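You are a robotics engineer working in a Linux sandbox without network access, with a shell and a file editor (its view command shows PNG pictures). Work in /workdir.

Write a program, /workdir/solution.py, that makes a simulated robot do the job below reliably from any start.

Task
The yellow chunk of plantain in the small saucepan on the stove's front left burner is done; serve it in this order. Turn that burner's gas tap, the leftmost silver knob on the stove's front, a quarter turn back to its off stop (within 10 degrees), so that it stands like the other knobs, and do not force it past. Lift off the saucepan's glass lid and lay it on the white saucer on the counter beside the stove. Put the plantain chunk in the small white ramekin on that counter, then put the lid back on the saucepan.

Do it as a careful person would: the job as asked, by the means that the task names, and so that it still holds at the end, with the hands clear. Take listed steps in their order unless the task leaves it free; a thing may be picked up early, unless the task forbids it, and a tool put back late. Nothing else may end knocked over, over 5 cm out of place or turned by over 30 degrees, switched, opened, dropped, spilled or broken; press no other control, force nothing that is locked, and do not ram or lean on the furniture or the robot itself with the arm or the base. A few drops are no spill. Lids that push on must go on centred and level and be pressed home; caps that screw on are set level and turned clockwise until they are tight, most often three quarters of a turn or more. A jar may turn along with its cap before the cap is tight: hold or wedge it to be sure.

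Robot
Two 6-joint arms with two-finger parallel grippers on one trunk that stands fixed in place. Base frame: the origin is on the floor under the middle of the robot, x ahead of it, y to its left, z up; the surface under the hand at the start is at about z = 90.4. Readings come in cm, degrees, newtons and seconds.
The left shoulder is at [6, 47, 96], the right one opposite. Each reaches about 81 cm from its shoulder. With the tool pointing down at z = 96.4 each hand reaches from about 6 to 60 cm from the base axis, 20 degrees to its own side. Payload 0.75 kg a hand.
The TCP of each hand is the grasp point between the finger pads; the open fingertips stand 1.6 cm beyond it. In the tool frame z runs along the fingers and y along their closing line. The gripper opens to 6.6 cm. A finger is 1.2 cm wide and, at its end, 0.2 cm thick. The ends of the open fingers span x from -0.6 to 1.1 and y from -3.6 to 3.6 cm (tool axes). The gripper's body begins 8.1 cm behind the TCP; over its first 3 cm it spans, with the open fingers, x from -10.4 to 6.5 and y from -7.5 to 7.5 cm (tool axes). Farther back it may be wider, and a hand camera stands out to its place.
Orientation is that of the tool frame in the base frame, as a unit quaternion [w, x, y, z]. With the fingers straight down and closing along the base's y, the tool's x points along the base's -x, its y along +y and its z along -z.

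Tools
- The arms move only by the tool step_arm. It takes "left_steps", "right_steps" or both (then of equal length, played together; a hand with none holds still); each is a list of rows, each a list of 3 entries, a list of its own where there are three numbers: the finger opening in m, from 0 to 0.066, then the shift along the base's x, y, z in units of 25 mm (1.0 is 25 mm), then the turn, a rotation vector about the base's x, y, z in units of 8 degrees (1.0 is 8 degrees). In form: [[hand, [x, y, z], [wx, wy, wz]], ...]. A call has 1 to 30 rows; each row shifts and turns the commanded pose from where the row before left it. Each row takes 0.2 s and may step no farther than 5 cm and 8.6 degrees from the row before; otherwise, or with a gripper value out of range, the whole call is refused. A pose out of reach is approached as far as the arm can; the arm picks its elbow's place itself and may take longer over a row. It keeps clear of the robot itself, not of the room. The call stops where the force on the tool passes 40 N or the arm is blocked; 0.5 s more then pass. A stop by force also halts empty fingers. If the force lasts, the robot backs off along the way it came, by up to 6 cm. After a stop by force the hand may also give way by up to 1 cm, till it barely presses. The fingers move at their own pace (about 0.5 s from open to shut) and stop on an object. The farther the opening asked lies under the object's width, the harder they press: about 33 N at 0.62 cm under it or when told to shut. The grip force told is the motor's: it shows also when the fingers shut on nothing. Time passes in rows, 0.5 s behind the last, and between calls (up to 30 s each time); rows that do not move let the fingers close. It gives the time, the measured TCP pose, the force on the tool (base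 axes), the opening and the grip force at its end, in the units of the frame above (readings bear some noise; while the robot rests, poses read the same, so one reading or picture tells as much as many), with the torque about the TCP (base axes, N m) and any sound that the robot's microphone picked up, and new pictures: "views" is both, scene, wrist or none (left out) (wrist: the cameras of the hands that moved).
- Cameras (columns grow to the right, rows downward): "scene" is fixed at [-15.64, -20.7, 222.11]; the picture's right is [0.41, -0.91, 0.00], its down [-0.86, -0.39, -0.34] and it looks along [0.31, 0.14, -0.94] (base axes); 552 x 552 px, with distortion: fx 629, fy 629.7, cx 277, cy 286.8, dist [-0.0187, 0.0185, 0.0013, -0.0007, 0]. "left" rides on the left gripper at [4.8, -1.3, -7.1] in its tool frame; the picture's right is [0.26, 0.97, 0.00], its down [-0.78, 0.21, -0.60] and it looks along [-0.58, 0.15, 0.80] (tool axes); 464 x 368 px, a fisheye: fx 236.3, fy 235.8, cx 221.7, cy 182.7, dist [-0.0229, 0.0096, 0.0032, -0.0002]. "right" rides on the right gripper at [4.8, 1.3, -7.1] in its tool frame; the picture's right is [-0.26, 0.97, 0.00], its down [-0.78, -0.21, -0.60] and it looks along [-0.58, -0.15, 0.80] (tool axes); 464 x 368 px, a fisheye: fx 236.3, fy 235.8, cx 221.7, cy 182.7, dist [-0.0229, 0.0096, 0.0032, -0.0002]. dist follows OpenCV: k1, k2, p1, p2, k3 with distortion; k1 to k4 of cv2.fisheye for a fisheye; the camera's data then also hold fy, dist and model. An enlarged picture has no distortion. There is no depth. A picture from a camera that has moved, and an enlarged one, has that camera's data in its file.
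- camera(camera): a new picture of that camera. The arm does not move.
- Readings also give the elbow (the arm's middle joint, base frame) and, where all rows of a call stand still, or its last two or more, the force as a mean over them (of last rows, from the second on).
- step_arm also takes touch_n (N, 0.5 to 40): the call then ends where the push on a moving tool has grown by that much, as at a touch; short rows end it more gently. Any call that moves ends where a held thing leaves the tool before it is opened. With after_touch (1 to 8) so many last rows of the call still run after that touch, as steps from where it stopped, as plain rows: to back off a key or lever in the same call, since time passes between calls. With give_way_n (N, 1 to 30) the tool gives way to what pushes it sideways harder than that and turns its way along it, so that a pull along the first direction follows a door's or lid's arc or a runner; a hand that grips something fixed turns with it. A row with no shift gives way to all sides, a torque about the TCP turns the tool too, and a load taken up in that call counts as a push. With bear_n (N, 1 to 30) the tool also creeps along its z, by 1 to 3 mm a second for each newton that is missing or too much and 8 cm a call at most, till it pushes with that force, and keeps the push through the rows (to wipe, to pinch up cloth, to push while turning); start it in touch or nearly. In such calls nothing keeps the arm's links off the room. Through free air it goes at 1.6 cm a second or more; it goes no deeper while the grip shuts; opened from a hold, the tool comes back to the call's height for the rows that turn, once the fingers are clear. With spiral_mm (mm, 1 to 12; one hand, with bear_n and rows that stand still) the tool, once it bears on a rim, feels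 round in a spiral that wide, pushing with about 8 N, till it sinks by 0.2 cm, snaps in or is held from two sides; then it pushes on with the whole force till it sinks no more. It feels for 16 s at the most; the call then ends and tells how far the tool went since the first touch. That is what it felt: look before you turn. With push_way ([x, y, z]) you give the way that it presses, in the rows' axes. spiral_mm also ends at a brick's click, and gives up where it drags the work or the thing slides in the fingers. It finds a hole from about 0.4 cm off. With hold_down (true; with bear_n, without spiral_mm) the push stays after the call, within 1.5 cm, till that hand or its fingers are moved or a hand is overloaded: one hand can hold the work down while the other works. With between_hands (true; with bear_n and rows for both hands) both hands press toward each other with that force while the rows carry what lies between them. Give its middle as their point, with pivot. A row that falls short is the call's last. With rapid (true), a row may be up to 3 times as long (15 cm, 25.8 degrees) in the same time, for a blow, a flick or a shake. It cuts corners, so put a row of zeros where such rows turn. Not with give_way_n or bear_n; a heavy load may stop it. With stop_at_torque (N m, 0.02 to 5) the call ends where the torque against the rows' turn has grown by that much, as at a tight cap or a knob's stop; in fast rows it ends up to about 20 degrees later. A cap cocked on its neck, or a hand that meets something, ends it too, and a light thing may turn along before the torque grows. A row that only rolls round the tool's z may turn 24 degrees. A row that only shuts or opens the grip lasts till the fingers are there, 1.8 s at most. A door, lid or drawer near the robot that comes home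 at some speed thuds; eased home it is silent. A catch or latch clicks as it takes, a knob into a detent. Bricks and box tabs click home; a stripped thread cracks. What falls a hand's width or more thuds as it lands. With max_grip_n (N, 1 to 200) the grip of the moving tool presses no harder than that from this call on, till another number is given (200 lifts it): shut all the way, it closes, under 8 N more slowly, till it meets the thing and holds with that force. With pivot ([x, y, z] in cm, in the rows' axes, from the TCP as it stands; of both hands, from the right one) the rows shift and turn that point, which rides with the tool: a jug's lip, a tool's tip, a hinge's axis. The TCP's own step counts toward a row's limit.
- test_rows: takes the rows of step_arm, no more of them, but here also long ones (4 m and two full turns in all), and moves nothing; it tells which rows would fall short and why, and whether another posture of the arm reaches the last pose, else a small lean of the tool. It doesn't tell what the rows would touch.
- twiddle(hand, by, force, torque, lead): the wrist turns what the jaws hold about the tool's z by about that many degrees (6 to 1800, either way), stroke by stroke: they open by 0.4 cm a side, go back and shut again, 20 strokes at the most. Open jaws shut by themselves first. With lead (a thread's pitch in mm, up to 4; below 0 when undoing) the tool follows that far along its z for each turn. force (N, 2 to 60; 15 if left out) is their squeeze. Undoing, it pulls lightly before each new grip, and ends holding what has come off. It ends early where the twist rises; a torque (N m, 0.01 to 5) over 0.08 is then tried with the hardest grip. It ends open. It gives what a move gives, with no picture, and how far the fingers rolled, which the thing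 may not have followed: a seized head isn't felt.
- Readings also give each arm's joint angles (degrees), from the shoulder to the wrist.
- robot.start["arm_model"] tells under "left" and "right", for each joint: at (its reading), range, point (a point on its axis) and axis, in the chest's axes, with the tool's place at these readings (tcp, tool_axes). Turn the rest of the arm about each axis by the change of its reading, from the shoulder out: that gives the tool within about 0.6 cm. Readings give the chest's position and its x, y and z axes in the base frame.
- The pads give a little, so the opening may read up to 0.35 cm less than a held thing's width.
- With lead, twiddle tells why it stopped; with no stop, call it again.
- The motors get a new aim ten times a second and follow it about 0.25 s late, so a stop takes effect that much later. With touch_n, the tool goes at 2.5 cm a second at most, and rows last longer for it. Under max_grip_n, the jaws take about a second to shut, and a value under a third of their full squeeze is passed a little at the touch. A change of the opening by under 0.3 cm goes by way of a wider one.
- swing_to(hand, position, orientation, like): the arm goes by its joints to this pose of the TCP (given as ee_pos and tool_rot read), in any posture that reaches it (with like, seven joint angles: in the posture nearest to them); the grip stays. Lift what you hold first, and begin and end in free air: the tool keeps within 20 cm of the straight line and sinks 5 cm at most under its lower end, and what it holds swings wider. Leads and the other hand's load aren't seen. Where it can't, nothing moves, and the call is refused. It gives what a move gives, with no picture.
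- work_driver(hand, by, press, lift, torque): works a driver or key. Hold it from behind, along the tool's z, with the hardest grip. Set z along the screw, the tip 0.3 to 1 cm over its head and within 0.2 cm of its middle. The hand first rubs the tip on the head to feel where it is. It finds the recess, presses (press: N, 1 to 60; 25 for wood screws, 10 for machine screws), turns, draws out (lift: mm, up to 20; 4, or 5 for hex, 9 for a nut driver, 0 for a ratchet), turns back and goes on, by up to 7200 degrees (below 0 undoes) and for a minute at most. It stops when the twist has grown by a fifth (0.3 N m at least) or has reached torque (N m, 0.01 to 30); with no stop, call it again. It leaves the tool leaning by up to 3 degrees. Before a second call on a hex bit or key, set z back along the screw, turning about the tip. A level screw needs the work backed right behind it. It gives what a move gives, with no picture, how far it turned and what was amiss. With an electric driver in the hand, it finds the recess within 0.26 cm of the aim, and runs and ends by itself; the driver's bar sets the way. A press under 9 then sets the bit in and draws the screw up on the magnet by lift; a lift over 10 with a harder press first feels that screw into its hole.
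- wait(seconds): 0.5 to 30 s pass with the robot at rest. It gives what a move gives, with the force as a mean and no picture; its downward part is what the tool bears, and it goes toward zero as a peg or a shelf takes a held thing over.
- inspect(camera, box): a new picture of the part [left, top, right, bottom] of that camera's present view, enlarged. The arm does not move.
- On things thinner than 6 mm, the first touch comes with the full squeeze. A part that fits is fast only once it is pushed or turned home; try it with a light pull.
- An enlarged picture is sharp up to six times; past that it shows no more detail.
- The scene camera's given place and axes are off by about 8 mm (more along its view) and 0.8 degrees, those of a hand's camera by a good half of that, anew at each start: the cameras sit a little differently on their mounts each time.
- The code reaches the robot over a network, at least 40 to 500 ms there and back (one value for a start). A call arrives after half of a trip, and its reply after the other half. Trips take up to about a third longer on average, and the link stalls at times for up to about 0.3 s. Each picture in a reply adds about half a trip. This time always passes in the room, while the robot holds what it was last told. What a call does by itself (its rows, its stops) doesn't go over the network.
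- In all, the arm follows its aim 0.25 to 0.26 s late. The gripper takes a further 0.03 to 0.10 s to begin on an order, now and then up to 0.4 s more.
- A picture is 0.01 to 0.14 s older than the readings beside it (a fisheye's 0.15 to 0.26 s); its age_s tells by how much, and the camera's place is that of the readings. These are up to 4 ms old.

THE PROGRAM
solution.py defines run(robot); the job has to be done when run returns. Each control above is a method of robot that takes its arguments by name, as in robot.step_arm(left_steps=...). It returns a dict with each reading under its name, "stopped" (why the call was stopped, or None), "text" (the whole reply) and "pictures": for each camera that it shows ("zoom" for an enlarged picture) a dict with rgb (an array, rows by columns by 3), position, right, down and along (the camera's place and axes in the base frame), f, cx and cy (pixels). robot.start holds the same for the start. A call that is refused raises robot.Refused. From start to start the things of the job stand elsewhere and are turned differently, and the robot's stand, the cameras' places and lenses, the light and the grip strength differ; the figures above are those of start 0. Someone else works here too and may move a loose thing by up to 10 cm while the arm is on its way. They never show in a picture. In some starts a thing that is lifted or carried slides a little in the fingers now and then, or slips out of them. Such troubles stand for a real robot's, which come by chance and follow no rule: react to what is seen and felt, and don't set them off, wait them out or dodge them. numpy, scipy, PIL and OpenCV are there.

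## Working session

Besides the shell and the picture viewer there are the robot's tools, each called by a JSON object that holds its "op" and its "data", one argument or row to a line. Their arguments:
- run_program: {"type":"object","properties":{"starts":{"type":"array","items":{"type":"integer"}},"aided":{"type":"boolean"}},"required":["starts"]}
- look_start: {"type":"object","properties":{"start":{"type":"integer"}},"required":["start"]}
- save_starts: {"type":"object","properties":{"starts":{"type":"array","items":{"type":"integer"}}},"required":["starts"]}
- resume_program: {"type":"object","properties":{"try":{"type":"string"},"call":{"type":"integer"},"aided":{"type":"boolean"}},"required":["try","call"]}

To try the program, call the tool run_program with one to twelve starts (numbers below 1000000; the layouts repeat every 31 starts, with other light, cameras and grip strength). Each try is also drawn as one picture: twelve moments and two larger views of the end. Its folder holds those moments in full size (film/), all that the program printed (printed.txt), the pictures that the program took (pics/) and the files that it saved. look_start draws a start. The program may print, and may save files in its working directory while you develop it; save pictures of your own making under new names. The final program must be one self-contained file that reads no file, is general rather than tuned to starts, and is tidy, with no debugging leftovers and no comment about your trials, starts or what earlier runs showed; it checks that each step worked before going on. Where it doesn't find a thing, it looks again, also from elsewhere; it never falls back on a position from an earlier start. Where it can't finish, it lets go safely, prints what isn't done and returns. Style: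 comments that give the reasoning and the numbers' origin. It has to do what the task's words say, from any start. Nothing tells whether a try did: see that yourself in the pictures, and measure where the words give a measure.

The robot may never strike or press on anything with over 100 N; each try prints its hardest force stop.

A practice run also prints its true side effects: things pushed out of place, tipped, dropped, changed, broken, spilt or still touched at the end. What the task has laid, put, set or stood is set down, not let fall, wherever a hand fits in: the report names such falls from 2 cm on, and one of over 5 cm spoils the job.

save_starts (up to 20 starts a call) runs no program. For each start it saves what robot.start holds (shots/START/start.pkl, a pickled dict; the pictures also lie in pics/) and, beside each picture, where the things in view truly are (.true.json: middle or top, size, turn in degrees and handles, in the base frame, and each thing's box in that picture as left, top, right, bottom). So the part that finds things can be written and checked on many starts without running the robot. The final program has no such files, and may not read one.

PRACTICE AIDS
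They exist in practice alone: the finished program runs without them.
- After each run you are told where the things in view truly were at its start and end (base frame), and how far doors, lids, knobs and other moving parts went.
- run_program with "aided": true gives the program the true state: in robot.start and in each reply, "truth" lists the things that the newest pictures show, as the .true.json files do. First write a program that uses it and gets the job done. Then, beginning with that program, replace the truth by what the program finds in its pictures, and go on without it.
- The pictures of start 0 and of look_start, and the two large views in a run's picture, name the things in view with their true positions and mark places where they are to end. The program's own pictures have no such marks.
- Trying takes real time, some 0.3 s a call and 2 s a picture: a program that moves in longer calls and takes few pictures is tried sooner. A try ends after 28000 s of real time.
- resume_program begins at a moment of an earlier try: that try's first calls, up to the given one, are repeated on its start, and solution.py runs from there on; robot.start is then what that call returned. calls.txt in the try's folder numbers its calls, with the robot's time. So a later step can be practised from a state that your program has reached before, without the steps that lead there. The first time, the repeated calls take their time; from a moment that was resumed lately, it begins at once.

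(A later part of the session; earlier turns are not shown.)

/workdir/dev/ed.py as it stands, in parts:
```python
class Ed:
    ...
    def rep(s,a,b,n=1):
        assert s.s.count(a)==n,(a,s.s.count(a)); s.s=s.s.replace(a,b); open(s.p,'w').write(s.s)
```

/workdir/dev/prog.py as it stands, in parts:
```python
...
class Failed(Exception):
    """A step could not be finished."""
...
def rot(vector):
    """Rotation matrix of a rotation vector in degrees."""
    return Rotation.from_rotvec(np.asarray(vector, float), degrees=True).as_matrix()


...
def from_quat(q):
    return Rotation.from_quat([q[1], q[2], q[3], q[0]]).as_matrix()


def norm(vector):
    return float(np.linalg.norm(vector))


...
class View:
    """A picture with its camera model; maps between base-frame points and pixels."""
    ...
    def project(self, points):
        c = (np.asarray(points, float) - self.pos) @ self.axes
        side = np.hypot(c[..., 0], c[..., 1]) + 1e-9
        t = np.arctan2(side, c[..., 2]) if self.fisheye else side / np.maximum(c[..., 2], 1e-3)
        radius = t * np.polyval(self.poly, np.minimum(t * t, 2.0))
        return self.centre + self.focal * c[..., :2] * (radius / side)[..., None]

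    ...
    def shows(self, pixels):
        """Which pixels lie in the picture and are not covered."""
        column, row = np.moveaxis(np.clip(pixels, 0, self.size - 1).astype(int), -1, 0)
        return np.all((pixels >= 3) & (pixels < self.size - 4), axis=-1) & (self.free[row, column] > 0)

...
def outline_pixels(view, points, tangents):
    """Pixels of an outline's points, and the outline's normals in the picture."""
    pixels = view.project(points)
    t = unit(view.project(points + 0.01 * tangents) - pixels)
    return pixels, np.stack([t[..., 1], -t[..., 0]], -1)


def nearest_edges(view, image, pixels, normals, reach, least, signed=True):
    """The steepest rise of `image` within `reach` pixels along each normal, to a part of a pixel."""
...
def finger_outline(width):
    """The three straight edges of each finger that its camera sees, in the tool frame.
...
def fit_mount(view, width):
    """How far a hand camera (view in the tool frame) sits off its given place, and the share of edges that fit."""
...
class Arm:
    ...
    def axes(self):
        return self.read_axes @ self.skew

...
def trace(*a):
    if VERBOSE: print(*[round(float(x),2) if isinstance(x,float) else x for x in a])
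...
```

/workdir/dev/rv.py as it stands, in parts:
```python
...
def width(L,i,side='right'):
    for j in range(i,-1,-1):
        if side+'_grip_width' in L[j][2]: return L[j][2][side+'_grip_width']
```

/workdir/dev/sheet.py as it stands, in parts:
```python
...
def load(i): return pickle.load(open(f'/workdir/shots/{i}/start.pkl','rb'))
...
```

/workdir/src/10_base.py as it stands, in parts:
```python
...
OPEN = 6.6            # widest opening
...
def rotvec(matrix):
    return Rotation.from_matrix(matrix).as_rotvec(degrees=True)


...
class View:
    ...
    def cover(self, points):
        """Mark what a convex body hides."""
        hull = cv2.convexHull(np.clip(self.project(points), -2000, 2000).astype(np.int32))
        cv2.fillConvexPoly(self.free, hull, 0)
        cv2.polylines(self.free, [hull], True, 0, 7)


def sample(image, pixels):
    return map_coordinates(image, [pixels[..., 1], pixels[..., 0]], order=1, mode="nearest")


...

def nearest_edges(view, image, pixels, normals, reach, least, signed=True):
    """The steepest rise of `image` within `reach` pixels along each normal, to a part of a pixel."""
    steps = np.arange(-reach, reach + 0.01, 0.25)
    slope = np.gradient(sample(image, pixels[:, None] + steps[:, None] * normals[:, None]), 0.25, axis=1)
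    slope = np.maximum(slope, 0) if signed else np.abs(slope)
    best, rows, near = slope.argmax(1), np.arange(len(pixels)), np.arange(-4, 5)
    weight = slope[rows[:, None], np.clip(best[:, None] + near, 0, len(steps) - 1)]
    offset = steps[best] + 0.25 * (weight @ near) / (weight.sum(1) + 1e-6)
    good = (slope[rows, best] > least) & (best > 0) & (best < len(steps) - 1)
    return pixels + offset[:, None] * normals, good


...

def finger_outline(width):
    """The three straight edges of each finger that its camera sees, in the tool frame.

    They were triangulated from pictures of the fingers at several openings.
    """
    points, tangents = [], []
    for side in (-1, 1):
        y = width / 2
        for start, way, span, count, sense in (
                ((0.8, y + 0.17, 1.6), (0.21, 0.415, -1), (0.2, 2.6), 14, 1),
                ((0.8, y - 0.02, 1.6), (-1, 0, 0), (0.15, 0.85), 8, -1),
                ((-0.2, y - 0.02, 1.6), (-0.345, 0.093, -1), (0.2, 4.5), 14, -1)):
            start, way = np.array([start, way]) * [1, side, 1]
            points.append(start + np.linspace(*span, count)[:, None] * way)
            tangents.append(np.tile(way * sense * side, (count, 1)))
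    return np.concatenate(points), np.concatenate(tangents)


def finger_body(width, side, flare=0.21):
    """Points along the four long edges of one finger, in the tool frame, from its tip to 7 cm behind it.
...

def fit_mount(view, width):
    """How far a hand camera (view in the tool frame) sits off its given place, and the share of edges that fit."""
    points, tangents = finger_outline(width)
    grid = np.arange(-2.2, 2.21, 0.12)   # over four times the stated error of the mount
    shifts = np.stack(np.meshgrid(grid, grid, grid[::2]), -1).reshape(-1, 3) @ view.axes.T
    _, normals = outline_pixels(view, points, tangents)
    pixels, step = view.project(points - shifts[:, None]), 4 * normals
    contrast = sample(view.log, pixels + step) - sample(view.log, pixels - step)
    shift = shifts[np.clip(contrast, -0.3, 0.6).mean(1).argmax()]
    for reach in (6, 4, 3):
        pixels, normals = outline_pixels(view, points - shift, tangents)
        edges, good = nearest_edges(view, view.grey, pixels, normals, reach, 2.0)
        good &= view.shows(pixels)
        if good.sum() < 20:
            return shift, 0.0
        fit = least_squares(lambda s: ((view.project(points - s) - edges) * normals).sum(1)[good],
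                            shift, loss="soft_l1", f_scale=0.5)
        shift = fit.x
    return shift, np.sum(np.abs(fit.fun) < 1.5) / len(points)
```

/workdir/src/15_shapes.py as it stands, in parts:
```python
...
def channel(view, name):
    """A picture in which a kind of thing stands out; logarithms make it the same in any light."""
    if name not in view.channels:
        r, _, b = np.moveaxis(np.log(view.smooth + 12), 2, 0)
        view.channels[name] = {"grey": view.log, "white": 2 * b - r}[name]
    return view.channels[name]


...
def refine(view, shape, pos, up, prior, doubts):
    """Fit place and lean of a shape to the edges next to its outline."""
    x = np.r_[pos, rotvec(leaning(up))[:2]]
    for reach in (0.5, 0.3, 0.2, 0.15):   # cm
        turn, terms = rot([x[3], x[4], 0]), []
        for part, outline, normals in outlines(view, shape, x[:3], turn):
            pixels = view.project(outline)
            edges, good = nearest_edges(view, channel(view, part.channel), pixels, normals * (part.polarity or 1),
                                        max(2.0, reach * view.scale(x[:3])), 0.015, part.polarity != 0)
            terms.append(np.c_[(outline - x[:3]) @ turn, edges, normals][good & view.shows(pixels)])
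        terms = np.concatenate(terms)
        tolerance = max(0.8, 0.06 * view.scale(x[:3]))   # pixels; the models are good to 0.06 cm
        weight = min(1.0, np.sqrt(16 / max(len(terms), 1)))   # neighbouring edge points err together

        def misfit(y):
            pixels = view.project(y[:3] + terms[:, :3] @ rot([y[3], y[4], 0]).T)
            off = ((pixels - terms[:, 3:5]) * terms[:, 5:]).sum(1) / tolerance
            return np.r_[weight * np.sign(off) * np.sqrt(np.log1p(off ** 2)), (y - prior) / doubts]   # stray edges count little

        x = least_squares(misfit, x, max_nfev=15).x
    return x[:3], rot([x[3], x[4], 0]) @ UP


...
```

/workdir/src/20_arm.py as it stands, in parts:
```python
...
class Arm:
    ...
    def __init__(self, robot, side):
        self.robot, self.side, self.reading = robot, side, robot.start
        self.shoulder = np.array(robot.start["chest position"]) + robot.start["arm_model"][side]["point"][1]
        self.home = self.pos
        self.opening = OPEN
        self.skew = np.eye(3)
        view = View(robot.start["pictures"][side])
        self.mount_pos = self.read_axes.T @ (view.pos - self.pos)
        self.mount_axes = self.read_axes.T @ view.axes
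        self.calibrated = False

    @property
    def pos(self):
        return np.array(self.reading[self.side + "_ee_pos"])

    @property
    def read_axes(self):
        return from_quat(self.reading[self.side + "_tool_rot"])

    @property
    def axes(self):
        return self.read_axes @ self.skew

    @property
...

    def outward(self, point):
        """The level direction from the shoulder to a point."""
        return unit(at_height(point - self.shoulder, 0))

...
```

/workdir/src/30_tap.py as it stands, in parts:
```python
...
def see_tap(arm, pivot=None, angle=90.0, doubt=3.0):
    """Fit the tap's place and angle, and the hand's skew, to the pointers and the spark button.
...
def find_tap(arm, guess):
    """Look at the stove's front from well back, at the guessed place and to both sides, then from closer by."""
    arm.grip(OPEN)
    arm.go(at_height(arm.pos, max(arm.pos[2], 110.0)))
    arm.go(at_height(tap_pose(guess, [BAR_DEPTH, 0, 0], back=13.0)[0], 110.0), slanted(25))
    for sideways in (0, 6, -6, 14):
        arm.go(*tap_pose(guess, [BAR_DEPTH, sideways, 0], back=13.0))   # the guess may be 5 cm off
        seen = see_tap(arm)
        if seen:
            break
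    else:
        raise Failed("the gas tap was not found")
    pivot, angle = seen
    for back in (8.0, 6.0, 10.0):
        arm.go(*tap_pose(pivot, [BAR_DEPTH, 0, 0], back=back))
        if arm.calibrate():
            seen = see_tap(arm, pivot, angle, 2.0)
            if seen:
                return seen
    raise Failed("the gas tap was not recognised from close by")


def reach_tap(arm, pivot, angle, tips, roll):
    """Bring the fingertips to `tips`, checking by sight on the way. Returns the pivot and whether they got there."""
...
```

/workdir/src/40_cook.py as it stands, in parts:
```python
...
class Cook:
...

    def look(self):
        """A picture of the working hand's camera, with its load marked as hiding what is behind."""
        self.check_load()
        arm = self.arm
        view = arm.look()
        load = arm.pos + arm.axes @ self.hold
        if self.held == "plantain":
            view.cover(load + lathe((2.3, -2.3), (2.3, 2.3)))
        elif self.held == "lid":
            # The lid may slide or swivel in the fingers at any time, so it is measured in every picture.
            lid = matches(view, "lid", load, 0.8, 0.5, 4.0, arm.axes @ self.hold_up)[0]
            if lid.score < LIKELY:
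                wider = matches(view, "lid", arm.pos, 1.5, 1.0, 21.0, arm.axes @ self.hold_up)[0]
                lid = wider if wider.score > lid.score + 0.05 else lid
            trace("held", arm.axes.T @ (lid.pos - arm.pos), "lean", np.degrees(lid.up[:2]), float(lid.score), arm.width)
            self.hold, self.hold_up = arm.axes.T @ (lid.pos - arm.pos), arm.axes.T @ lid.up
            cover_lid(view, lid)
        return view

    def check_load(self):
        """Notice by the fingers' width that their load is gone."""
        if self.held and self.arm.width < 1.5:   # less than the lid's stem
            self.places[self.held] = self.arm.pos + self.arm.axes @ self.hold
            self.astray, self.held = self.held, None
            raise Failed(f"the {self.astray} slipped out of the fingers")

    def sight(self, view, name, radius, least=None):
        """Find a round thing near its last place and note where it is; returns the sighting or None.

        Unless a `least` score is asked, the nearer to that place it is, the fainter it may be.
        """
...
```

```bash
cd /workdir; sed -n 271,520p src/40_cook.py
```

```text
        self.travel(*self.pinch_pose(tilt, 10.0))
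        for back in (5.5, 2.5, 0.0):
            arm.calibrate()
            lid = self.find("lid")
            if self.lid_on in ("saucepan", "ramekin"):   # on a rim it lies level, which shows the hand's true turn
                self.note_lid(arm.level_by(lid), UP)
            if back:
                arm.go(*self.pinch_pose(tilt, back), pace=1.0)
        if not arm.close_in(*self.pinch_pose(tilt, 0.0)):
            raise Failed("the fingers did not get round the lid's knob")
        self.hold, self.hold_up = arm.axes.T @ (self.places["lid"] - arm.pos), arm.axes.T @ self.lid_up
        if not 3.0 < arm.grip(0, max_grip_n=200) < 4.5:   # the knob is 4.1 wide
            arm.grip(OPEN)
            raise Failed("the fingers missed the lid's knob")
        if self.lid_on == "saucepan":
            self.first_seat = self.places["saucepan"]
        self.held, self.lid_on, self.taken_at = "lid", None, (arm.pos, arm.axes)
        arm.go(arm.in_reach(arm.pos + 3.0 * UP, arm.axes), pace=0.7, within=1.0)   # its skirt sits 0.8 deep in the pan
        self.look()
        if tilt_of(arm.axes @ self.hold_up) > 8:   # it lay aslant: level it once its low edge is clear
            arm.go(arm.in_reach(arm.pos + 3.0 * UP, arm.axes), pace=1.0)
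            axes = leaning(arm.axes @ self.hold_up).T @ arm.axes
            arm.go(arm.in_reach(arm.pos, axes), axes, pace=1.0)

    def seat_pose(self, name, above, back=0.0):
        """The pose that holds the lid level, `above` its seat on a dish and `back` toward the shoulder."""
        arm, place = self.arm, self.places[name]
        axes = arm.facing(place, tilt_of(-self.hold_up))
        axes = leaning(axes @ self.hold_up).T @ axes
        return place + (DISHES[name].seat + above) * UP - back * arm.outward(place) - axes @ self.hold, axes

    def lay_lid(self, goal):
        """Lay the held lid on the goal or, if this grip does not reach there, where it can be gripped anew."""
        arm = self.arm
        name = next((name for name in (goal, "ramekin", "saucepan", "saucer")
                     if arm.stretch(*self.seat_pose(name, 2.0)) < FULL_STRETCH - 0.3), None)
        if name is None:
            raise Failed("no dish is in reach of the lid")
        self.travel(*self.seat_pose(name, 7.0, 4.0))   # from there the whole rim shows through the glass
        self.find(name)
        if arm.stretch(*self.seat_pose(name, 2.0)) > FULL_STRETCH:
            raise Failed(f"the {name} is out of reach with this grip")
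        for above, back in ((6.0, 1.5), (4.0, 0.7)):   # lower still, the lid's band hides most of the rim
            pos, axes = self.seat_pose(name, above, back)
            arm.go(arm.in_reach(pos, axes), axes, pace=1.0)
            if not self.sight(self.look(), name, 0.8):
                raise Failed(f"the {name} went out of sight")
        if name == "saucepan" and self.first_seat is not None:
            # The lid has 0.3 cm of play. The shiny rim may mislead by twice that, while the arm repeats
            # itself to 0.15 cm. So unless the pan has moved, the first try goes where the lid came from.
            if apart(self.first_seat, self.places[name]) < 1.0:
                self.places[name] = self.first_seat
            self.first_seat = None
        arm.go(*self.seat_pose(name, 2.2), pace=0.7)
        self.look()
        pos, axes = self.seat_pose(name, 1.0)
        arm.go(pos, axes, pace=0.5)
        trace("over seat", arm.pos - pos)
        arm.lower(6)
        trace("on seat", arm.pos - pos + UP)
        if arm.pos[2] > pos[2] + 0.5:
            raise Failed(f"the lid did not come down on the {name}")
        self.release(OPEN)
        self.lid_up = UP
        lid = self.sight(self.look(), "lid", 3.0)
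        if lid is None:
            raise Failed(f"the lid did not stay on the {name}")
        self.astray = None
        miss = lid.pos - self.places[name] - DISHES[name].seat * UP
        trace("laid", name, miss, np.degrees(lid.up[:2]))
        # With its skirt caught on the pan's rim it leans by 4 degrees, and the sight is good to 1.5.
        # In the saucer's hollow it may lean and yet lie well.
        off, lean = {"saucepan": (1.2, 2.5), "ramekin": (1.2, 4.0), "saucer": (2.0, 9.0)}[name]
        if norm(miss[:2]) > off or abs(miss[2]) > 0.7 or tilt_of(lid.up) > lean:
            raise Failed(f"the lid does not lie right on the {name}")
        self.lid_on = name

    def move_lid(self, goal):
        """One carry of the lid toward its goal; returns whether it is there."""
        if self.astray:
            self.find_fallen_lid()
        if not self.held:
            arm, tilt = self.plan_lid(goal)
            self.work_with(arm)
            self.take_lid(tilt)
        self.lay_lid(goal)
        return self.lid_on == goal

    # ---- the plantain

    def clearance(self, pos, axes, width):
        """How far the fingers stay from the walls of the pan and the ramekin, up to 1 cm."""
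        fingers = pos + np.concatenate([finger_body(width, side, 0.33) for side in (-1, 1)]) @ axes.T
        gap = 1.0
        for name in ("saucepan", "ramekin"):
            place, dish = self.places[name], DISHES[name]
            radii = np.linalg.norm((fingers - place)[fingers[:, 2] < place[2] + 0.3, :2], axis=1)
            inside = apart(pos + axes @ TIP, place) < dish.inner
            gap = (dish.inner - radii if inside else radii - dish.outer).min(initial=gap)
        return gap

    def find_fallen_plantain(self):
        """Seek the plantain from above, then get its height from two looks of the hand's camera, 8 cm apart."""
        arm = self.arm
        self.park()
        arm.grip(CHUNK_OPENING)
        guess = at_height(self.places["plantain"], 94.0)   # halfway between lying on the counter and in the pan
        seen = spot_plantain(self.scene(), guess, 35.0)
        guess = guess if seen is None else seen
        sideways, rays = np.cross(UP, arm.outward(guess)), []
        for aside, back in ((-4, 3), (4, 3), (0, -3), (0, 9), (-8, 3), (8, 3)):
            self.travel(*arm.aim_tips(self.over(guess + 10.0 * UP + aside * sideways - back * arm.outward(guess))))
            view = self.look()
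            seen = spot_plantain(view, guess, 8.0 if rays else 20.0)
            if seen is not None:
                guess = seen
                rays.append((view.pos, np.eye(3) - np.outer(unit(seen - view.pos), unit(seen - view.pos))))
            if len(rays) == 2:
                break
        else:
            raise Failed("the plantain was not found")
        patch = np.linalg.solve(sum(across for _, across in rays), sum(across @ eye for eye, across in rays))
        trace("fallen plantain", patch)
        # The patch is its top and part of its side, whose middle lies about 0.8 over its own.
        self.places["plantain"] = at_height(patch, max(patch[2] - 0.8, COUNTER + CHUNK_MIDDLE))
        self.astray = None
        for name in ("saucepan", "ramekin"):
            if apart(patch, self.places[name]) < DISHES[name].inner and patch[2] < self.places[name][2]:
                self.plantain_in = name

    def stance_for(self, tips):
        """The plainest least tilt, lean and roll at which the open fingers keep clear of the dishes' walls."""
        def cost(stance):
            pos, axes = self.arm.aim_tips(tips, *stance)
            squeeze = max(0.0, -self.clearance(pos, axes, CHUNK_OPENING)) + norm(pos + axes @ TIP - tips)
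            return abs(stance[0] - LEAST_TILT) + abs(stance[1]) + abs(stance[2]) / 3 + 100 * squeeze

        return min(itertools.product((LEAST_TILT, -10, 18), (0, 15, -15), (0, 45, -45, 90, -90)), key=cost)

    def take_plantain(self):
        arm, stance = self.arm, ()
        chunk = self.places.get("plantain", self.places["saucepan"] - 6.0 * UP)
        arm.grip(CHUNK_OPENING)
        self.travel(*arm.aim_tips(self.over(chunk + 11.5 * UP - 2.0 * arm.outward(chunk))))
        if self.plantain_in:
            self.find("saucepan")
            chunk = at_height(chunk, self.places["saucepan"][2] - DISHES["saucepan"].depth + CHUNK_MIDDLE)
        for above in (7.5, 4.0, 1.4):
            # In the pan its sides mirror the dark steel, so the yellow patch is nearly all top.
            patch = spot_plantain(self.look(), chunk + (1.3 if self.plantain_in else 0.8) * UP, 7.0)
            if patch is None:
                self.places["plantain"], self.astray, self.plantain_in = chunk, "plantain", None
                raise Failed("the plantain was not where it had been")
            chunk = at_height(patch, chunk[2])
            stance = stance or self.stance_for(chunk)
            trace("chunk", chunk, chunk - self.places["saucepan"], stance)
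            arm.go(*arm.aim_tips(chunk + above * (UP - 0.1 * arm.outward(chunk)), *stance), pace=0.8)
        pos, axes = arm.aim_tips(chunk - 0.2 * UP, *stance)
        there = arm.close_in(pos, axes)
        trace("at chunk", there, arm.pos - pos, float(self.clearance(pos, axes, 5.0)), tilt_of(-axes[:, 2]))
        if norm(arm.pos - pos) > 1.3:
            raise Failed("the fingers did not get round the plantain")
        if not 2.8 < arm.grip(0, max_grip_n=12) < 4.6:   # lightly, for it is soft
            arm.grip(CHUNK_OPENING)
            raise Failed("the fingers missed the plantain")
        self.held, self.plantain_in, self.hold = "plantain", None, arm.axes.T @ (chunk - arm.pos)
        self.taken_at = arm.pos, arm.axes
        arm.go(*arm.aim_tips(chunk + 11.0 * UP, *stance), pace=1.0, within=1.0)

    def serving_pose(self, above):
        """The pose that holds the plantain as deep in the ramekin as the fingers fit, or `above` that."""
        arm, place = self.arm, self.places["ramekin"]
        pos, axes = arm.aim_tips(place - UP)
        tilt = tilt_of(-axes[:, 2])
        if norm(pos + axes @ TIP - place + UP) > 1.0:
            raise Failed("the ramekin is out of reach")
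        # Slanted fingers fit better toward the far side, where the floor leaves the chunk 1.6 to spare.
        middle = place + (CHUNK_MIDDLE + 0.3 - DISHES["ramekin"].depth) * UP
        middle = middle + min(0.025 * tilt, 1.0) * arm.outward(place)
        while self.clearance(middle - axes @ self.hold, axes, arm.width + 0.7) < 0.2:
            middle = middle + 0.1 * UP
        back = 0.012 * tilt * max(above - 2.0, 0.0)   # keeps the rim between the load and the picture's edge
        return middle + above * UP - back * arm.outward(place) - axes @ self.hold, axes

    def put_plantain(self):
        arm = self.arm
        self.travel(*self.serving_pose(8.5))
        self.find("ramekin")
        for above in (6.5, 4.0):
            pos, axes = self.serving_pose(above)
            arm.go(arm.in_reach(pos, axes), axes, pace=1.0)
            if not self.sight(self.look(), "ramekin", 0.8):
                raise Failed("the ramekin went out of sight")
        for above in (2.0, 0.9):
            arm.go(*self.serving_pose(above), pace=0.6)
        pos, axes = self.serving_pose(0.0)
        there = arm.close_in(pos, axes)
        trace("at ramekin", there, arm.pos - pos, pos + axes @ self.hold - self.places["ramekin"], tilt_of(-axes[:, 2]))
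        if arm.pos[2] > pos[2] + 1.2:
            raise Failed("the plantain did not come down in the ramekin")
        self.release(arm.width + 0.8)
        view = self.look()
        seen = self.sight(view, "ramekin", 3.0) and spot_plantain(view, self.places["ramekin"] - 1.8 * UP, 3.0)
        trace("served", seen if seen is None else seen - self.places["ramekin"])
        if seen is None:
            raise Failed("the plantain was not seen in the ramekin")
        self.astray, self.plantain_in = None, "ramekin"

    def move_plantain(self):
        """Take the plantain to the ramekin; returns whether it is there."""
        self.work_with(self.right)
        if self.astray:
            self.find_fallen_plantain()
        if self.plantain_in != "ramekin":
            if not self.held:
                self.take_plantain()
            self.put_plantain()
        return True

    # ---- setbacks

    def persist(self, step, *arguments):
        """Repeat a step till it reports its goal. After a setback the hand first draws clear."""
        why = "it took too many moves"
        for _ in range(TRIES):
            try:
                self.check_load()
                if step(*arguments):
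                    return
            except (Failed, self.robot.Refused) as setback:
                why = setback
                trace("SETBACK", str(why))
                if self.arm.pos[2] < 110:
                    self.arm.shift(3.0 * UP - 1.5 * self.arm.axes[:, 2], pace=1.0)
        raise Failed(why)

    def let_go(self):
        """Set a load back down where it was taken, which is sure to be in reach, and take the hand home."""
        arm = self.arm
        if self.held and arm.width > 1.5:
            pos, axes = self.taken_at
            self.travel(self.over(pos), axes)
            arm.go(pos + 3.0 * UP, pace=1.0, within=0.5)
            arm.lower(30)
            self.release(arm.width + 0.8)
        self.park()
```

```bash
cd /workdir; cat dev/t22.py dev/t21.py dev/t4.py dev/rec.py dev/build.sh dev/sum.py
```

```text
from t4 import *
import glob,os
ims=[]
for d in sorted(sum([glob.glob(f'/workdir/runs/{p}_start*') for p in sys.argv[1:]],[])):
    run=os.path.basename(d); L=pickle.load(open(d+'/log.pkl','rb')); st=L[0][2]
    for side in ('right','left'):
        R0=from_quat(st[side+'_tool_rot']); P=dict(st['pictures'][side]); v0=View(P); mp=R0.T@(v0.pos-st[side+'_ee_pos']); ma=R0.T@v0.axes
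        pics=[P['rgb']]+[r['pictures'][side]['rgb'] for i,(n,k,r,who) in enumerate(L) if n=='camera' and k.get('camera')==side and width(L,i,side)>6.5]
        if len(pics)<3: continue
        out=[]
        for k in (1,2,3,4,5,len(pics)):
            P['rgb']=np.max(pics[:k],0); v=View(P); v.pos,v.axes=mp,ma; out.append(fit_mount(v,6.6))
            if k==3 and (run,side) in (('023_start50','left'),('027_start114','right'),('027_start120','left'),('023_start47','left')):
                im=cv2.resize(v.rgb,None,fx=2,fy=2)
                for p in v.project(finger_outline(6.6)[0]-out[-1][0]): cv2.circle(im,(int(2*p[0]+1),int(2*p[1]+1)),1,(255,0,0),-1)
                ims.append(im)
        print(run,side,out[-1][0],' '.join(f'{sh:.2f}/{norm(s-out[-1][0]):.2f}' for s,sh in out))
if ims: save('/tmp/a.png',sheet(ims,2))
from t4 import *
import glob,os
for d in sorted(sum([glob.glob(f'/workdir/runs/{p}_start*') for p in ('027','023')],[])):
    run=os.path.basename(d); L=pickle.load(open(d+'/log.pkl','rb')); st=L[0][2]
    for side in ('right','left'):
        R0=from_quat(st[side+'_tool_rot']); v0=View(st['pictures'][side]); mp=R0.T@(v0.pos-st[side+'_ee_pos']); ma=R0.T@v0.axes
        out=[]
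        for i,(n,k,r,who) in enumerate(L):
            if k.get('camera')!=side or width(L,i,side)<6.4: continue
            v=View(list(r['pictures'].values())[0])
            if n=='inspect':
                Ra=from_quat([x for _,_,x,_ in L[:i] if side+'_tool_rot' in x][-1][side+'_tool_rot']); v.pos,v.axes=mp,Ra.T@v.axes
                if len([o for o in out if o[0]=='Z'])>=2: continue
            else:
                v.pos,v.axes=mp,ma
                if len([o for o in out if o[0]=='f'])>=4: continue
            s,sh=fit_mount(v,width(L,i,side)); out.append(('Z' if n=='inspect' else 'f',s,sh))
        if any(o[0]=='Z' for o in out):
            ref=max([o for o in out if o[0]=='Z'],key=lambda o:o[2])[1]
            print(run,side,ref,' '.join(f'{t}:{sh:.2f}/{norm(s-ref):.2f}' for t,s,sh in out))
# relative error of target vs held lid, against truth
from rv import *
import re,time
prog.VERBOSE=False
def tr(L,i,name):
    for j in range(i,-1,-1):
        for t in L[j][2].get('truth') or []:
            if t['name']==name: return t
def foot(L,i,name):
    t=tr(L,i,name)
    if name=='saucepan':
        return None
    return at_height(t['centre'],t['foot_top_z'][0])
if __name__=='__main__':
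    L,V=views('011_start0')
    for n in ('saucepan','saucepan lid'): print(tr(L,0,n)); print(tr(L,124,n))
    for run in ('011_start0','011_start22','011_start9'):
        L,V=views(run); T=open(f'../runs/{run}/trace.txt').read()
        pan=at_height(tr(L,0,'saucepan lid')['centre'],100.3)
        for m in re.finditer(r'#(\d+) held \[(.*?)\].*\n#\d+ sight (\w+) \[(.*?)\]',T):
            i=int(m[1]); name=m[3]; v=V[i]
            side='left' if 'left'==L[i][1].get('camera') else 'right'
            tl=tr(L,i,'saucepan lid'); tl=at_height(tl['centre'],tl['centre'][2]-2.75)
            tt=pan if name=='saucepan' else foot(L,i,name)
            g=np.array(m[4].split(),float)
            free=v.free.copy(); v.free[:]=cv2.circle(0*v.free,tuple(int(c) for c in v.centre),245,1,-1)
            lid=spot(v,'lid',v.tcp-4.65*UP,1.0,0.6,5.0); v.free=free
            s=spot(v,name,lid.pos+tt-tl+[0.5,0.5,0],3.0,0.5,1.0)
            print(run,i,name,'rel true',tt-tl,'err',s.pos-lid.pos-(tt-tl),'lean',np.degrees(s.up[:2]),'%.2f'%s.score,'abs',s.pos-tt)

import pickle as _pickle, sys as _sys, traceback as _tb, builtins as _b
np.set_printoptions(precision=2, suppress=True, linewidth=200)
_LOG=[]; _TXT=[]
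def trace(*a):
    s=' '.join(('%.2f'%x if isinstance(x,float) else str(x)) for x in a)
    _TXT.append('#%d '%(len(_LOG)-1)+s)
class _Rec:
    def __init__(s,r): s._r=r; s.start=r.start; s.Refused=r.Refused; _LOG.append(('start',{},r.start,''))
    def __getattr__(s,n):
        f=getattr(s._r,n)
        def g(**k):
            who='>'.join(x.name for x in _tb.extract_stack()[:-1] if x.filename==_tb.extract_stack()[-1].filename and x.name not in('run','_run','<module>'))
            r=f(**k); _LOG.append((n,k,r,who))
            if r.get('stopped'): trace('STOP',r['stopped'],who)
            for l in r['text'].split('\n'):
                if 'sound' in l or 'heard' in l: trace('SOUND',l)
            return r
        return g
_run=run
_VIEWS=[]
_vi=View.__init__
def _vinit(s,p): _vi(s,p); _VIEWS.append((len(_LOG)-1,s))
View.__init__=_vinit
def run(robot):
    try: _run(_Rec(robot))
    except Exception:
        trace('EXC',_tb.format_exc()); raise
    finally:
        open('trace.txt','w').write('\n'.join(_TXT)+'\n')
        _pickle.dump(_LOG,open('log.pkl','wb'))
        _pickle.dump([(i,{k:x for k,x in v.__dict__.items() if k not in('rgb','smooth','grey','log','channels')}) for i,v in _VIEWS],open('views.pkl','wb'))
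#!/bin/bash
cd /workdir; cat src/*.py > dev/prog.py
if [ "$1" = dev ]; then cat dev/prog.py $2 dev/rec.py > solution.py; else python3 dev/strip.py dev/prog.py > solution.py; fi
printf '\ndef trace(*a):\n    if VERBOSE: print(*[round(float(x),2) if isinstance(x,float) else x for x in a])\nVERBOSE=True\nnp.set_printoptions(precision=2, suppress=True, linewidth=200)\n' >> dev/prog.py
python3 -m py_compile solution.py
# summary of aided runs: truth of the tap per call, and key trace lines
import sys,glob,os,re,pickle,numpy as np
for d in sorted(glob.glob(f'/workdir/runs/{sys.argv[1]}_start*'),key=os.path.getmtime):
    print('==',os.path.basename(d),open(d+'/printed.txt').read().strip()[:300])
    L=pickle.load(open(d+'/log.pkl','rb')); seq=[]
    for i,(n,k,r,who) in enumerate(L):
        t=[t for t in (r.get('truth') or []) if t['name']=='front left burner knob']
        if t and (not seq or abs(seq[-1][1]-t[0]['now'])>0.5): seq.append((i,t[0]['now'],'>'.join(w for w in who.split('>') if w in('tip_tap','twist_tap','grip','close_in'))))
    print(' tap:',' '.join(f'{i}:{a:.0f}({w})' for i,a,w in seq))
    pat=sys.argv[2] if len(sys.argv)>2 else 'SETBACK|STOP|SOUND|EXC|laid|served|at chunk|at ramekin|fallen|FAULT'
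    for l in open(d+'/trace.txt'):
        if re.search(pat,l): print(' ',l.rstrip()[:170])
```

```bash
cd /workdir; cat dev/rv.py | head -40; dev/build.sh dev; cd dev; cat > t23.py <<'EOF'
# pooled mount fits with extra freedom (rotation, width)
from t4 import *
import glob,os
def fit_more(view,width,shift,mode):
    x=np.r_[shift,0,0,0,0]
    def px(x):
        pts,tan=finger_outline(width+x[6])
        v=copy.copy(view); v.axes=view.axes@rot(x[3:6])
        return v,pts-x[:3],tan
    for reach in (8,6,4,3):
        v,pts,tan=px(x)
        pixels,normals=outline_pixels(v,pts,tan)
        edges,good=nearest_edges(v,view.grey,pixels,normals,reach,2.0); good&=view.shows(pixels)
        def f(y):
            v,pts,tan=px(y)
            return np.r_[((v.project(pts)-edges)*normals).sum(1)[good], y[3:6]/mode[0], y[6]/mode[1]]
        fit=least_squares(f,x,loss='soft_l1',f_scale=0.5); x=fit.x
    return x,np.sum(np.abs(fit.fun[:-4])<1.5)/72,np.sum(np.abs(fit.fun[:-4])<0.7)/72
if __name__=='__main__':
  for d in sorted(sum([glob.glob(f'/workdir/runs/{p}_start*') for p in sys.argv[1:]],[])):
    run=os.path.basename(d); L=pickle.load(open(d+'/log.pkl','rb')); st=L[0][2]
    for side in ('right','left'):
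        R0=from_quat(st[side+'_tool_rot']); P=dict(st['pictures'][side]); v0=View(P); mp=R0.T@(v0.pos-st[side+'_ee_pos']); ma=R0.T@v0.axes
        pics=[P['rgb']]+[r['pictures'][side]['rgb'] for i,(n,k,r,who) in enumerate(L) if n=='camera' and k.get('camera')==side and width(L,i,side)>6.5]
        if len(pics)<3: continue
        P['rgb']=np.max(pics,0); v=View(P); v.pos,v.axes=mp,ma; s,sh=fit_mount(v,6.6)
        a=fit_more(v,6.6,s,(1e-3,1e-3)); b=fit_more(v,6.6,s,(3,1e-3)); 
        print(run,side,s,'%.2f'%sh,'| %.2f %.2f'%a[1:],'| rot',b[0][:6],'%.2f %.2f'%b[1:])
EOF
python3 t23.py 023 027
```

```text
import sys,pickle; sys.path.insert(0,'/workdir/dev')
from prog import *
import prog
from draw import draw
from sheet import sheet,save
def views(run):
    L=pickle.load(open(f'/workdir/runs/{run}/log.pkl','rb')); V={}
    for i,d in pickle.load(open(f'/workdir/runs/{run}/views.pkl','rb')):
        pics=L[i][2].get('pictures') or {}
        if i==0 or len(pics)!=1: continue
        v=View(list(pics.values())[0]); v.__dict__.update(d); V[i]=v
    return L,V
def true(L,i,name):
    for j in range(i,-1,-1):
        for t in L[j][2].get('truth') or []:
            if t['name']==name: return at_height(t['centre'],t['foot_top_z'][0])
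def width(L,i,side='right'):
    for j in range(i,-1,-1):
        if side+'_grip_width' in L[j][2]: return L[j][2][side+'_grip_width']
023_start25 right [-0.78 -0.13  0.34] 1.00 | 1.00 0.93 | rot [-0.76 -0.19  0.32  0.02  0.42  0.26] 1.00 1.00
023_start25 left [-0.05  0.17 -0.28] 1.00 | 1.00 0.97 | rot [-0.05  0.24 -0.3   0.08 -0.39  0.09] 1.00 1.00
023_start41 right [ 0.3  -0.06 -0.54] 1.00 | 1.00 0.76 | rot [ 0.3  -0.06 -0.56  0.08  0.1   0.55] 1.00 0.97
023_start47 right [ 0.32  0.31 -0.9 ] 1.00 | 1.00 0.71 | rot [ 0.34  0.26 -0.91  0.05  0.17 -0.58] 1.00 1.00
023_start47 left [ 0.54 -0.13 -0.51] 1.00 | 1.00 0.85 | rot [ 0.52 -0.18 -0.49  0.03  0.38  0.42] 1.00 1.00
023_start50 right [ 0.12  0.38 -0.22] 1.00 | 1.00 0.99 | rot [ 0.21  0.35 -0.16 -0.7   0.31  0.12] 1.00 1.00
023_start50 left [-0.92  0.59  0.88] 0.61 | 0.58 0.26 | rot [-0.86  0.56  0.9  -0.71  0.3   1.  ] 1.00 1.00
027_start113 right [-0.44  0.04  0.25] 1.00 | 1.00 0.83 | rot [-0.4  -0.02  0.27 -0.24  0.32 -0.35] 1.00 1.00
027_start113 left [ 0.17  0.05 -0.27] 1.00 | 1.00 0.92 | rot [ 0.17  0.08 -0.28  0.06 -0.22 -0.29] 1.00 0.99
027_start114 right [-0.2  -0.47  0.58] 0.78 | 0.78 0.43 | rot [-0.17 -0.46  0.53 -0.22 -0.22 -0.76] 0.90 0.86
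027_start116 right [ 0.12 -0.01  0.92] 1.00 | 1.00 0.99 | rot [ 0.12 -0.03  0.91  0.07  0.11  0.1 ] 1.00 1.00
027_start116 left [-0.81 -0.18 -0.09] 1.00 | 1.00 0.86 | rot [-0.8  -0.21 -0.08 -0.1   0.16 -0.34] 1.00 1.00
027_start117 right [-0.23 -0.09  0.81] 1.00 | 1.00 0.62 | rot [-0.28 -0.11  0.75  0.56  0.09  0.36] 1.00 1.00
027_start119 right [-0.45 -0.31  0.87] 1.00 | 1.00 1.00 | rot [-0.4  -0.37  0.9  -0.35  0.43  0.04] 1.00 1.00
027_start120 right [ 0.6   0.16 -1.41] 1.00 | 1.00 0.86 | rot [ 0.58  0.15 -1.43  0.16  0.08  0.38] 1.00 1.00
027_start120 left [-0.4   0.03  0.57] 0.97 | 0.97 0.92 | rot [-0.43 -0.01  0.55  0.24  0.25 -0.11] 0.94 0.90
027_start121 right [-0.27 -0.37  0.08] 1.00 | 1.00 0.97 | rot [-0.24 -0.32  0.11 -0.3  -0.25  0.04] 1.00 0.97
027_start122 right [ 0.13 -0.36  0.09] 1.00 | 1.00 0.89 | rot [ 0.12 -0.35  0.09 -0.02 -0.13 -0.35] 1.00 1.00
027_start122 left [-0.27 -0.19 -0.07] 1.00 | 1.00 0.96 | rot [-0.26 -0.19 -0.06 -0.05 -0.01 -0.17] 1.00 1.00
027_start123 right [-0.53  0.35  0.31] 1.00 | 1.00 0.97 | rot [-0.46  0.36  0.38 -0.68  0.06 -0.08] 1.00 1.00
```

```bash
cd /workdir; cat dev/ed.py; cp -r src dev/src_027; cat > /tmp/e1.py <<'EOF'
import sys; sys.path.insert(0,'/workdir/dev')
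from ed import Ed
import re
p='/workdir/src/10_base.py'; s=open(p).read()
a=s.index('def fit_mount('); 
s=s[:a]+'''def fit_mount(view):
    """A hand camera's true place and axes (view in the tool frame), and the share of the open fingers' edges that fit."""
    points, tangents = finger_outline()
    grid = np.arange(-2.2, 2.21, 0.12)   # over four times the stated error of the mount
    shifts = np.stack(np.meshgrid(grid, grid, grid[::2]), -1).reshape(-1, 3) @ view.axes.T
    _, normals = outline_pixels(view, points, tangents)
    pixels, step = view.project(points - shifts[:, None]), 4 * normals
    rise = sample(view.log, pixels + step) - sample(view.log, pixels - step)
    x = np.r_[shifts[np.clip(rise, -0.3, 0.6).mean(1).argmax()], 0, 0, 0]

    def mounted(y):
        moved = copy.copy(view)
        moved.pos, moved.axes = view.pos + y[:3], view.axes @ rot(y[3:])
        return moved

    for reach in (6, 4, 3):   # pixels
        pixels, normals = outline_pixels(mounted(x), points, tangents)
        edges, good = nearest_edges(view.grey, pixels, normals, reach, 2.0)
        good &= view.shows(pixels)
        # The last three terms keep the turn near its stated error of about half a degree.
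        fit = least_squares(lambda y: np.r_[((mounted(y).project(points) - edges) * normals).sum(1)[good], y[3:]],
                            x, loss="soft_l1", f_scale=0.5)
        x = fit.x
    return mounted(x).pos, mounted(x).axes, np.sum(np.abs(fit.fun[:-3]) < 1.5) / len(points)


'''
s=s.replace('def nearest_edges(view, image,','def nearest_edges(image,')
s=s.replace('''def finger_outline(width):
    """The three straight edges of each finger that its camera sees, in the tool frame.''','''def finger_outline():
    """The three straight edges of each open finger that its camera sees, in the tool frame.''')
s=s.replace('''    points, tangents = [], []
    for side in (-1, 1):
        y = width / 2
''','''    points, tangents, y = [], [], OPEN / 2
    for side in (-1, 1):
''')
open(p,'w').write(s)
p='/workdir/src/15_shapes.py'; s=open(p).read()
s=s.replace('nearest_edges(view, channel(view, part.channel), pixels, normals * (part.polarity or 1),\n                                        max','nearest_edges(channel(view, part.channel), pixels, normals * (part.polarity or 1),\n                                        max')
open(p,'w').write(s)
p='/workdir/src/20_arm.py'; s=open(p).read()
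s=s.replace('''        view = View(robot.start["pictures"][side])
        self.mount_pos = self.read_axes.T @ (view.pos - self.pos)
        self.mount_axes = self.read_axes.T @ view.axes
        self.calibrated = False
''','''        picture = robot.start["pictures"][side]
        view = View(picture)
        self.given_mount = self.read_axes.T @ (view.pos - self.pos), self.read_axes.T @ view.axes
        self.mount_pos, self.mount_axes = self.given_mount
        self.mount_share = 0.7   # what a fit of the mount has to beat; false fits stay under this
        self.lightest = np.zeros_like(view.rgb)
        self.calibrate(picture)
''')
s=s.replace('''    def outward(self, point):''','''    @property
    def calibrated(self):
        return self.mount_share > 0.88

    def outward(self, point):''')
a=s.index('    def look(self):')
s=s[:a]+'''    def look(self):
        """A picture of the hand camera, placed by the readings, the found mount and the skew."""
        picture = self.robot.camera(camera=self.side)["pictures"][self.side]
        self.calibrate(picture)
        view = View(picture)
        view.tcp = self.pos
        view.pos, view.axes = self.pos + self.axes @ self.mount_pos, self.axes @ self.mount_axes
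        view.free = cv2.circle(0 * view.free, tuple(int(c) for c in view.centre), 245, 1, -1)   # the lens's image circle
        for side in (-1, 1):
            view.cover(self.pos + finger_body(self.width, side) @ self.axes.T)
        return view

    def calibrate(self, picture):
        """Find the camera's true place on the hand from the open fingers, unless it is known already.

        The fingers are black, and so may be what is behind them. But they keep their place in the
        picture, so the lightest value that each pixel has had shows them on a light ground.
        """
        if self.calibrated or self.width < OPEN - 0.1:
            return
        self.lightest = np.maximum(self.lightest, picture["rgb"])
        view = View({**picture, "rgb": self.lightest})
        view.pos, view.axes = self.given_mount
        pos, axes, share = fit_mount(view)
        trace("mount", self.side, pos - view.pos, rotvec(view.axes.T @ axes), float(share))
        if share > self.mount_share:
            self.mount_pos, self.mount_axes, self.mount_share = pos, axes, share


'''
open(p,'w').write(s)
p='/workdir/src/40_cook.py'; s=open(p).read()
s=re.sub(r' *arm\.calibrate\(\)\n','',s)
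open(p,'w').write(s)
EOF
python3 /tmp/e1.py; grep -n "calibrate\|nearest_edges" src/*; tail -c 200 src/10_base.py | cat -A | tail -5; head -3 src/15_shapes.py | cat -A; head -3 src/30_tap.py | cat -A;  head -3 src/20_arm.py | cat -A
```

```text
class Ed:
    def __init__(s,p): s.p='/workdir/'+p; s.s=open(s.p).read()
    def rep(s,a,b,n=1):
        assert s.s.count(a)==n,(a,s.s.count(a)); s.s=s.s.replace(a,b); open(s.p,'w').write(s.s)
src/10_base.py:144:def nearest_edges(image, pixels, normals, reach, least, signed=True):
src/10_base.py:213:        edges, good = nearest_edges(view.grey, pixels, normals, reach, 2.0)
src/15_shapes.py:97:            edges, good = nearest_edges(channel(view, part.channel), pixels, normals * (part.polarity or 1),
src/20_arm.py:28:        self.calibrate(picture)
src/20_arm.py:47:    def calibrated(self):
src/20_arm.py:167:        self.calibrate(picture)
src/20_arm.py:176:    def calibrate(self, picture):
src/20_arm.py:182:        if self.calibrated or self.width < OPEN - 0.1:
src/30_tap.py:112:        if arm.calibrate():
                            x, loss="soft_l1", f_scale=0.5)$
        x = fit.x$
    return mounted(x).pos, mounted(x).axes, np.sum(np.abs(fit.fun[:-3]) < 1.5) / len(points)$
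$
$
# ---------------------------------------------------------------- round things$
$
def lathe(*profile):$
# ---------------------------------------------------------------- gas tap$
$
# The stove's front panel leans back 10 degrees. Columns: out of it, to the left, up along it.$
# ---------------------------------------------------------------- arm$
$
FULL_STRETCH = 59.7   # wrist from shoulder; upper arm and forearm make 60.6 cm$
```

```bash
cd /workdir; python3 - <<'EOF'
import sys; sys.path.insert(0,'/workdir/dev')
from ed import Ed
e=Ed('src/30_tap.py')
e.rep('''        if arm.calibrate():
            seen = see_tap(arm, pivot, angle, 2.0)
            if seen:
                return seen
    raise Failed("the gas tap was not recognised from close by")
''','''        seen = see_tap(arm, pivot, angle, 2.0)
        if seen and arm.calibrated:
            break
    if not seen:
        raise Failed("the gas tap was not recognised from close by")
    return seen
''')
EOF
dev/build.sh dev; cd dev; cat > t22.py <<'EOF'
from t4 import *
import glob,os
from multiprocessing import Pool
def one(d):
    run=os.path.basename(d); L=pickle.load(open(d+'/log.pkl','rb')); st=L[0][2]; txt=[]
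    for side in ('right','left'):
        R0=from_quat(st[side+'_tool_rot']); P=dict(st['pictures'][side]); v0=View(P); mp=R0.T@(v0.pos-st[side+'_ee_pos']); ma=R0.T@v0.axes
        pics=[P['rgb']]+[r['pictures'][side]['rgb'] for i,(n,k,r,who) in enumerate(L) if n=='camera' and k.get('camera')==side and width(L,i,side)>6.5]
        if len(pics)<3: continue
        out=[]
        for k in (1,2,3,4,5,len(pics)):
            P['rgb']=np.max(pics[:k],0); v=View(P); v.pos,v.axes=mp,ma; out.append(fit_mount(v))
        def tip(o): return o[1].T@(np.zeros(3)-o[0])
        txt.append(f'{run} {side} {out[-1][0]-mp} '+' '.join(f'{o[2]:.2f}/{norm(tip(o)-tip(out[-1])):.2f}' for o in out))
    return txt
for t in Pool(6).map(one,sorted(sum([glob.glob(f'/workdir/runs/{p}_start*') for p in sys.argv[1:]],[]))): print('\n'.join(t))
EOF
nproc; time python3 t22.py 011 012 013 014 023 027
```

```text
2
011_start0 right [0.15 0.02 0.4 ] 0.44/1.06 0.72/0.03 1.00/0.00 1.00/0.01 1.00/0.00 1.00/0.00
011_start22 right [-0.59  0.25  0.04] 0.82/0.01 0.90/0.01 0.93/0.00 0.97/0.00 0.97/0.01 1.00/0.00
011_start22 left [0.8  0.16 0.08] 0.99/0.01 1.00/0.00 1.00/0.01 1.00/0.01 1.00/0.01 1.00/0.00
011_start9 right [-0.48  0.1   0.48] 0.57/2.78 0.61/3.53 0.92/0.01 1.00/0.02 1.00/0.02 1.00/0.00
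012_start11 right [-0.35 -0.16  0.38] 0.49/2.98 0.71/0.02 0.97/0.03 1.00/0.02 1.00/0.02 1.00/0.00
012_start11 left [-0.29  0.12  0.27] 1.00/0.00 1.00/0.00 1.00/0.00 1.00/0.00 1.00/0.00 1.00/0.00
012_start13 right [ 0.54 -0.08 -0.58] 0.56/1.62 0.74/0.04 0.93/0.02 0.97/0.03 0.97/0.03 1.00/0.00
012_start13 left [-0.47  0.28  0.78] 0.97/0.01 0.97/0.01 0.99/0.01 1.00/0.01 0.99/0.00 0.99/0.00
012_start2 right [0.07 0.03 0.93] 0.56/2.67 0.72/0.01 0.90/0.01 1.00/0.01 1.00/0.01 1.00/0.00
012_start2 left [ 0.05  0.09 -0.12] 0.99/0.00 0.99/0.00 0.97/0.01 0.99/0.01 0.99/0.01 1.00/0.00
012_start3 right [-0.02 -0.09  0.18] 0.62/2.49 0.68/0.02 0.99/0.02 1.00/0.01 1.00/0.02 1.00/0.00
012_start3 left [-0.09  0.09  0.91] 1.00/0.01 1.00/0.00 1.00/0.00 1.00/0.00 1.00/0.01 1.00/0.00
012_start5 right [-0.32 -0.02  0.06] 0.85/0.03 0.96/0.03 0.96/0.03 0.96/0.02 0.96/0.02 1.00/0.00
012_start5 left [-0.88  0.1   0.64] 0.93/0.01 0.96/0.01 0.96/0.01 0.96/0.01 0.96/0.01 1.00/0.00
012_start6 right [ 0.   -0.3   0.02] 0.56/0.98 0.83/0.01 0.97/0.02 1.00/0.03 0.99/0.03 1.00/0.00
012_start6 left [ 0.58 -0.34 -1.33] 1.00/0.01 1.00/0.00 1.00/0.00 1.00/0.01 1.00/0.00 1.00/0.00
012_start7 right [-0.3   0.16  0.34] 0.57/1.39 0.44/2.61 0.93/0.01 0.99/0.00 0.99/0.01 1.00/0.00
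012_start8 right [-0.24 -0.45 -0.  ] 0.58/2.58 0.79/0.03 0.94/0.02 0.97/0.02 0.97/0.01 1.00/0.00
013_start14 right [-0.06  0.05  0.49] 0.40/2.66 0.44/2.63 0.96/0.01 0.99/0.02 0.99/0.02 1.00/0.00
013_start15 right [ 0.16  0.68 -0.08] 0.64/0.90 0.90/0.02 0.93/0.01 0.99/0.01 0.99/0.01 1.00/0.00
013_start16 right [-0.22  0.05 -0.11] 0.61/1.86 0.88/0.01 0.96/0.01 1.00/0.01 1.00/0.01 1.00/0.00
013_start16 left [ 0.2  -0.2   0.22] 0.97/0.01 0.99/0.01 0.99/0.01 0.99/0.01 1.00/0.01 1.00/0.00
014_start15 right [ 0.19  0.65 -0.11] 0.64/0.95 0.92/0.04 0.96/0.04 1.00/0.04 1.00/0.04 1.00/0.00
014_start17 right [-0.08 -0.07  0.74] 0.67/0.02 0.93/0.01 0.94/0.00 0.97/0.00 0.99/0.00 1.00/0.00
014_start18 right [ 0.54  0.29 -0.75] 0.51/1.63 0.78/0.03 0.97/0.02 1.00/0.03 0.99/0.03 1.00/0.00
014_start18 left [-0.17  0.19 -0.19] 1.00/0.01 1.00/0.01 1.00/0.01 1.00/0.01 1.00/0.00 0.99/0.00
023_start25 right [-0.76 -0.18  0.32] 0.57/2.56 0.60/2.55 0.90/0.01 1.00/0.01 1.00/0.01 1.00/0.00
023_start25 left [-0.05  0.23 -0.3 ] 1.00/0.00 1.00/0.01 1.00/0.00 1.00/0.00 1.00/0.00 1.00/0.00
023_start41 right [ 0.3  -0.06 -0.56] 0.64/2.27 0.62/2.25 0.89/0.02 0.94/0.01 0.99/0.02 1.00/0.00
023_start47 right [ 0.34  0.26 -0.91] 0.58/1.62 0.85/0.02 0.99/0.01 1.00/0.01 1.00/0.01 1.00/0.00
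023_start47 left [ 0.52 -0.16 -0.5 ] 0.99/0.02 0.99/0.02 0.99/0.02 1.00/0.02 1.00/0.02 1.00/0.00
023_start50 right [ 0.2   0.35 -0.17] 0.46/1.03 0.74/0.02 0.96/0.02 1.00/0.01 1.00/0.01 1.00/0.00
023_start50 left [-0.86  0.57  0.89] 0.99/0.01 0.99/0.01 1.00/0.01 1.00/0.02 1.00/0.02 1.00/0.00
027_start113 right [-0.4  -0.01  0.27] 0.46/0.68 0.97/0.02 1.00/0.01 1.00/0.01 1.00/0.01 1.00/0.00
027_start113 left [ 0.17  0.08 -0.29] 0.99/0.03 1.00/0.02 0.99/0.02 1.00/0.02 1.00/0.01 1.00/0.00
027_start114 right [-0.18 -0.47  0.52] 0.61/3.14 0.81/0.01 0.83/0.00 0.88/0.00 0.89/0.00 0.90/0.00
027_start116 right [ 0.12 -0.03  0.91] 0.62/3.12 0.69/0.06 0.97/0.02 1.00/0.01 1.00/0.01 1.00/0.00
027_start116 left [-0.8  -0.22 -0.07] 1.00/0.01 0.99/0.01 1.00/0.01 1.00/0.01 1.00/0.01 1.00/0.00
027_start117 right [-0.27 -0.12  0.75] 0.58/4.67 0.88/0.01 0.96/0.02 1.00/0.01 1.00/0.02 1.00/0.00
027_start119 right [-0.41 -0.36  0.89] 0.57/3.39 0.60/3.67 1.00/0.01 1.00/0.01 1.00/0.00 1.00/0.00
027_start120 right [ 0.59  0.16 -1.43] 0.39/2.72 0.76/0.02 1.00/0.02 1.00/0.02 1.00/0.02 1.00/0.00
027_start120 left [-0.43 -0.01  0.55] 0.97/0.01 0.96/0.01 0.94/0.00 0.94/0.01 0.94/0.01 0.94/0.00
027_start121 right [-0.25 -0.33  0.11] 0.62/1.59 0.57/2.55 0.99/0.01 0.99/0.00 0.99/0.00 1.00/0.00
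027_start122 right [ 0.13 -0.35  0.09] 0.79/0.01 0.92/0.01 0.99/0.01 1.00/0.01 1.00/0.01 1.00/0.00
027_start122 left [-0.26 -0.2  -0.06] 1.00/0.02 1.00/0.01 0.99/0.01 0.99/0.01 1.00/0.01 1.00/0.00
027_start123 right [-0.46  0.36  0.37] 0.42/2.00 0.92/0.02 0.94/0.02 0.99/0.02 0.99/0.02 1.00/0.00
real	0m34.919s
user	0m59.354s
sys	0m7.498s
```

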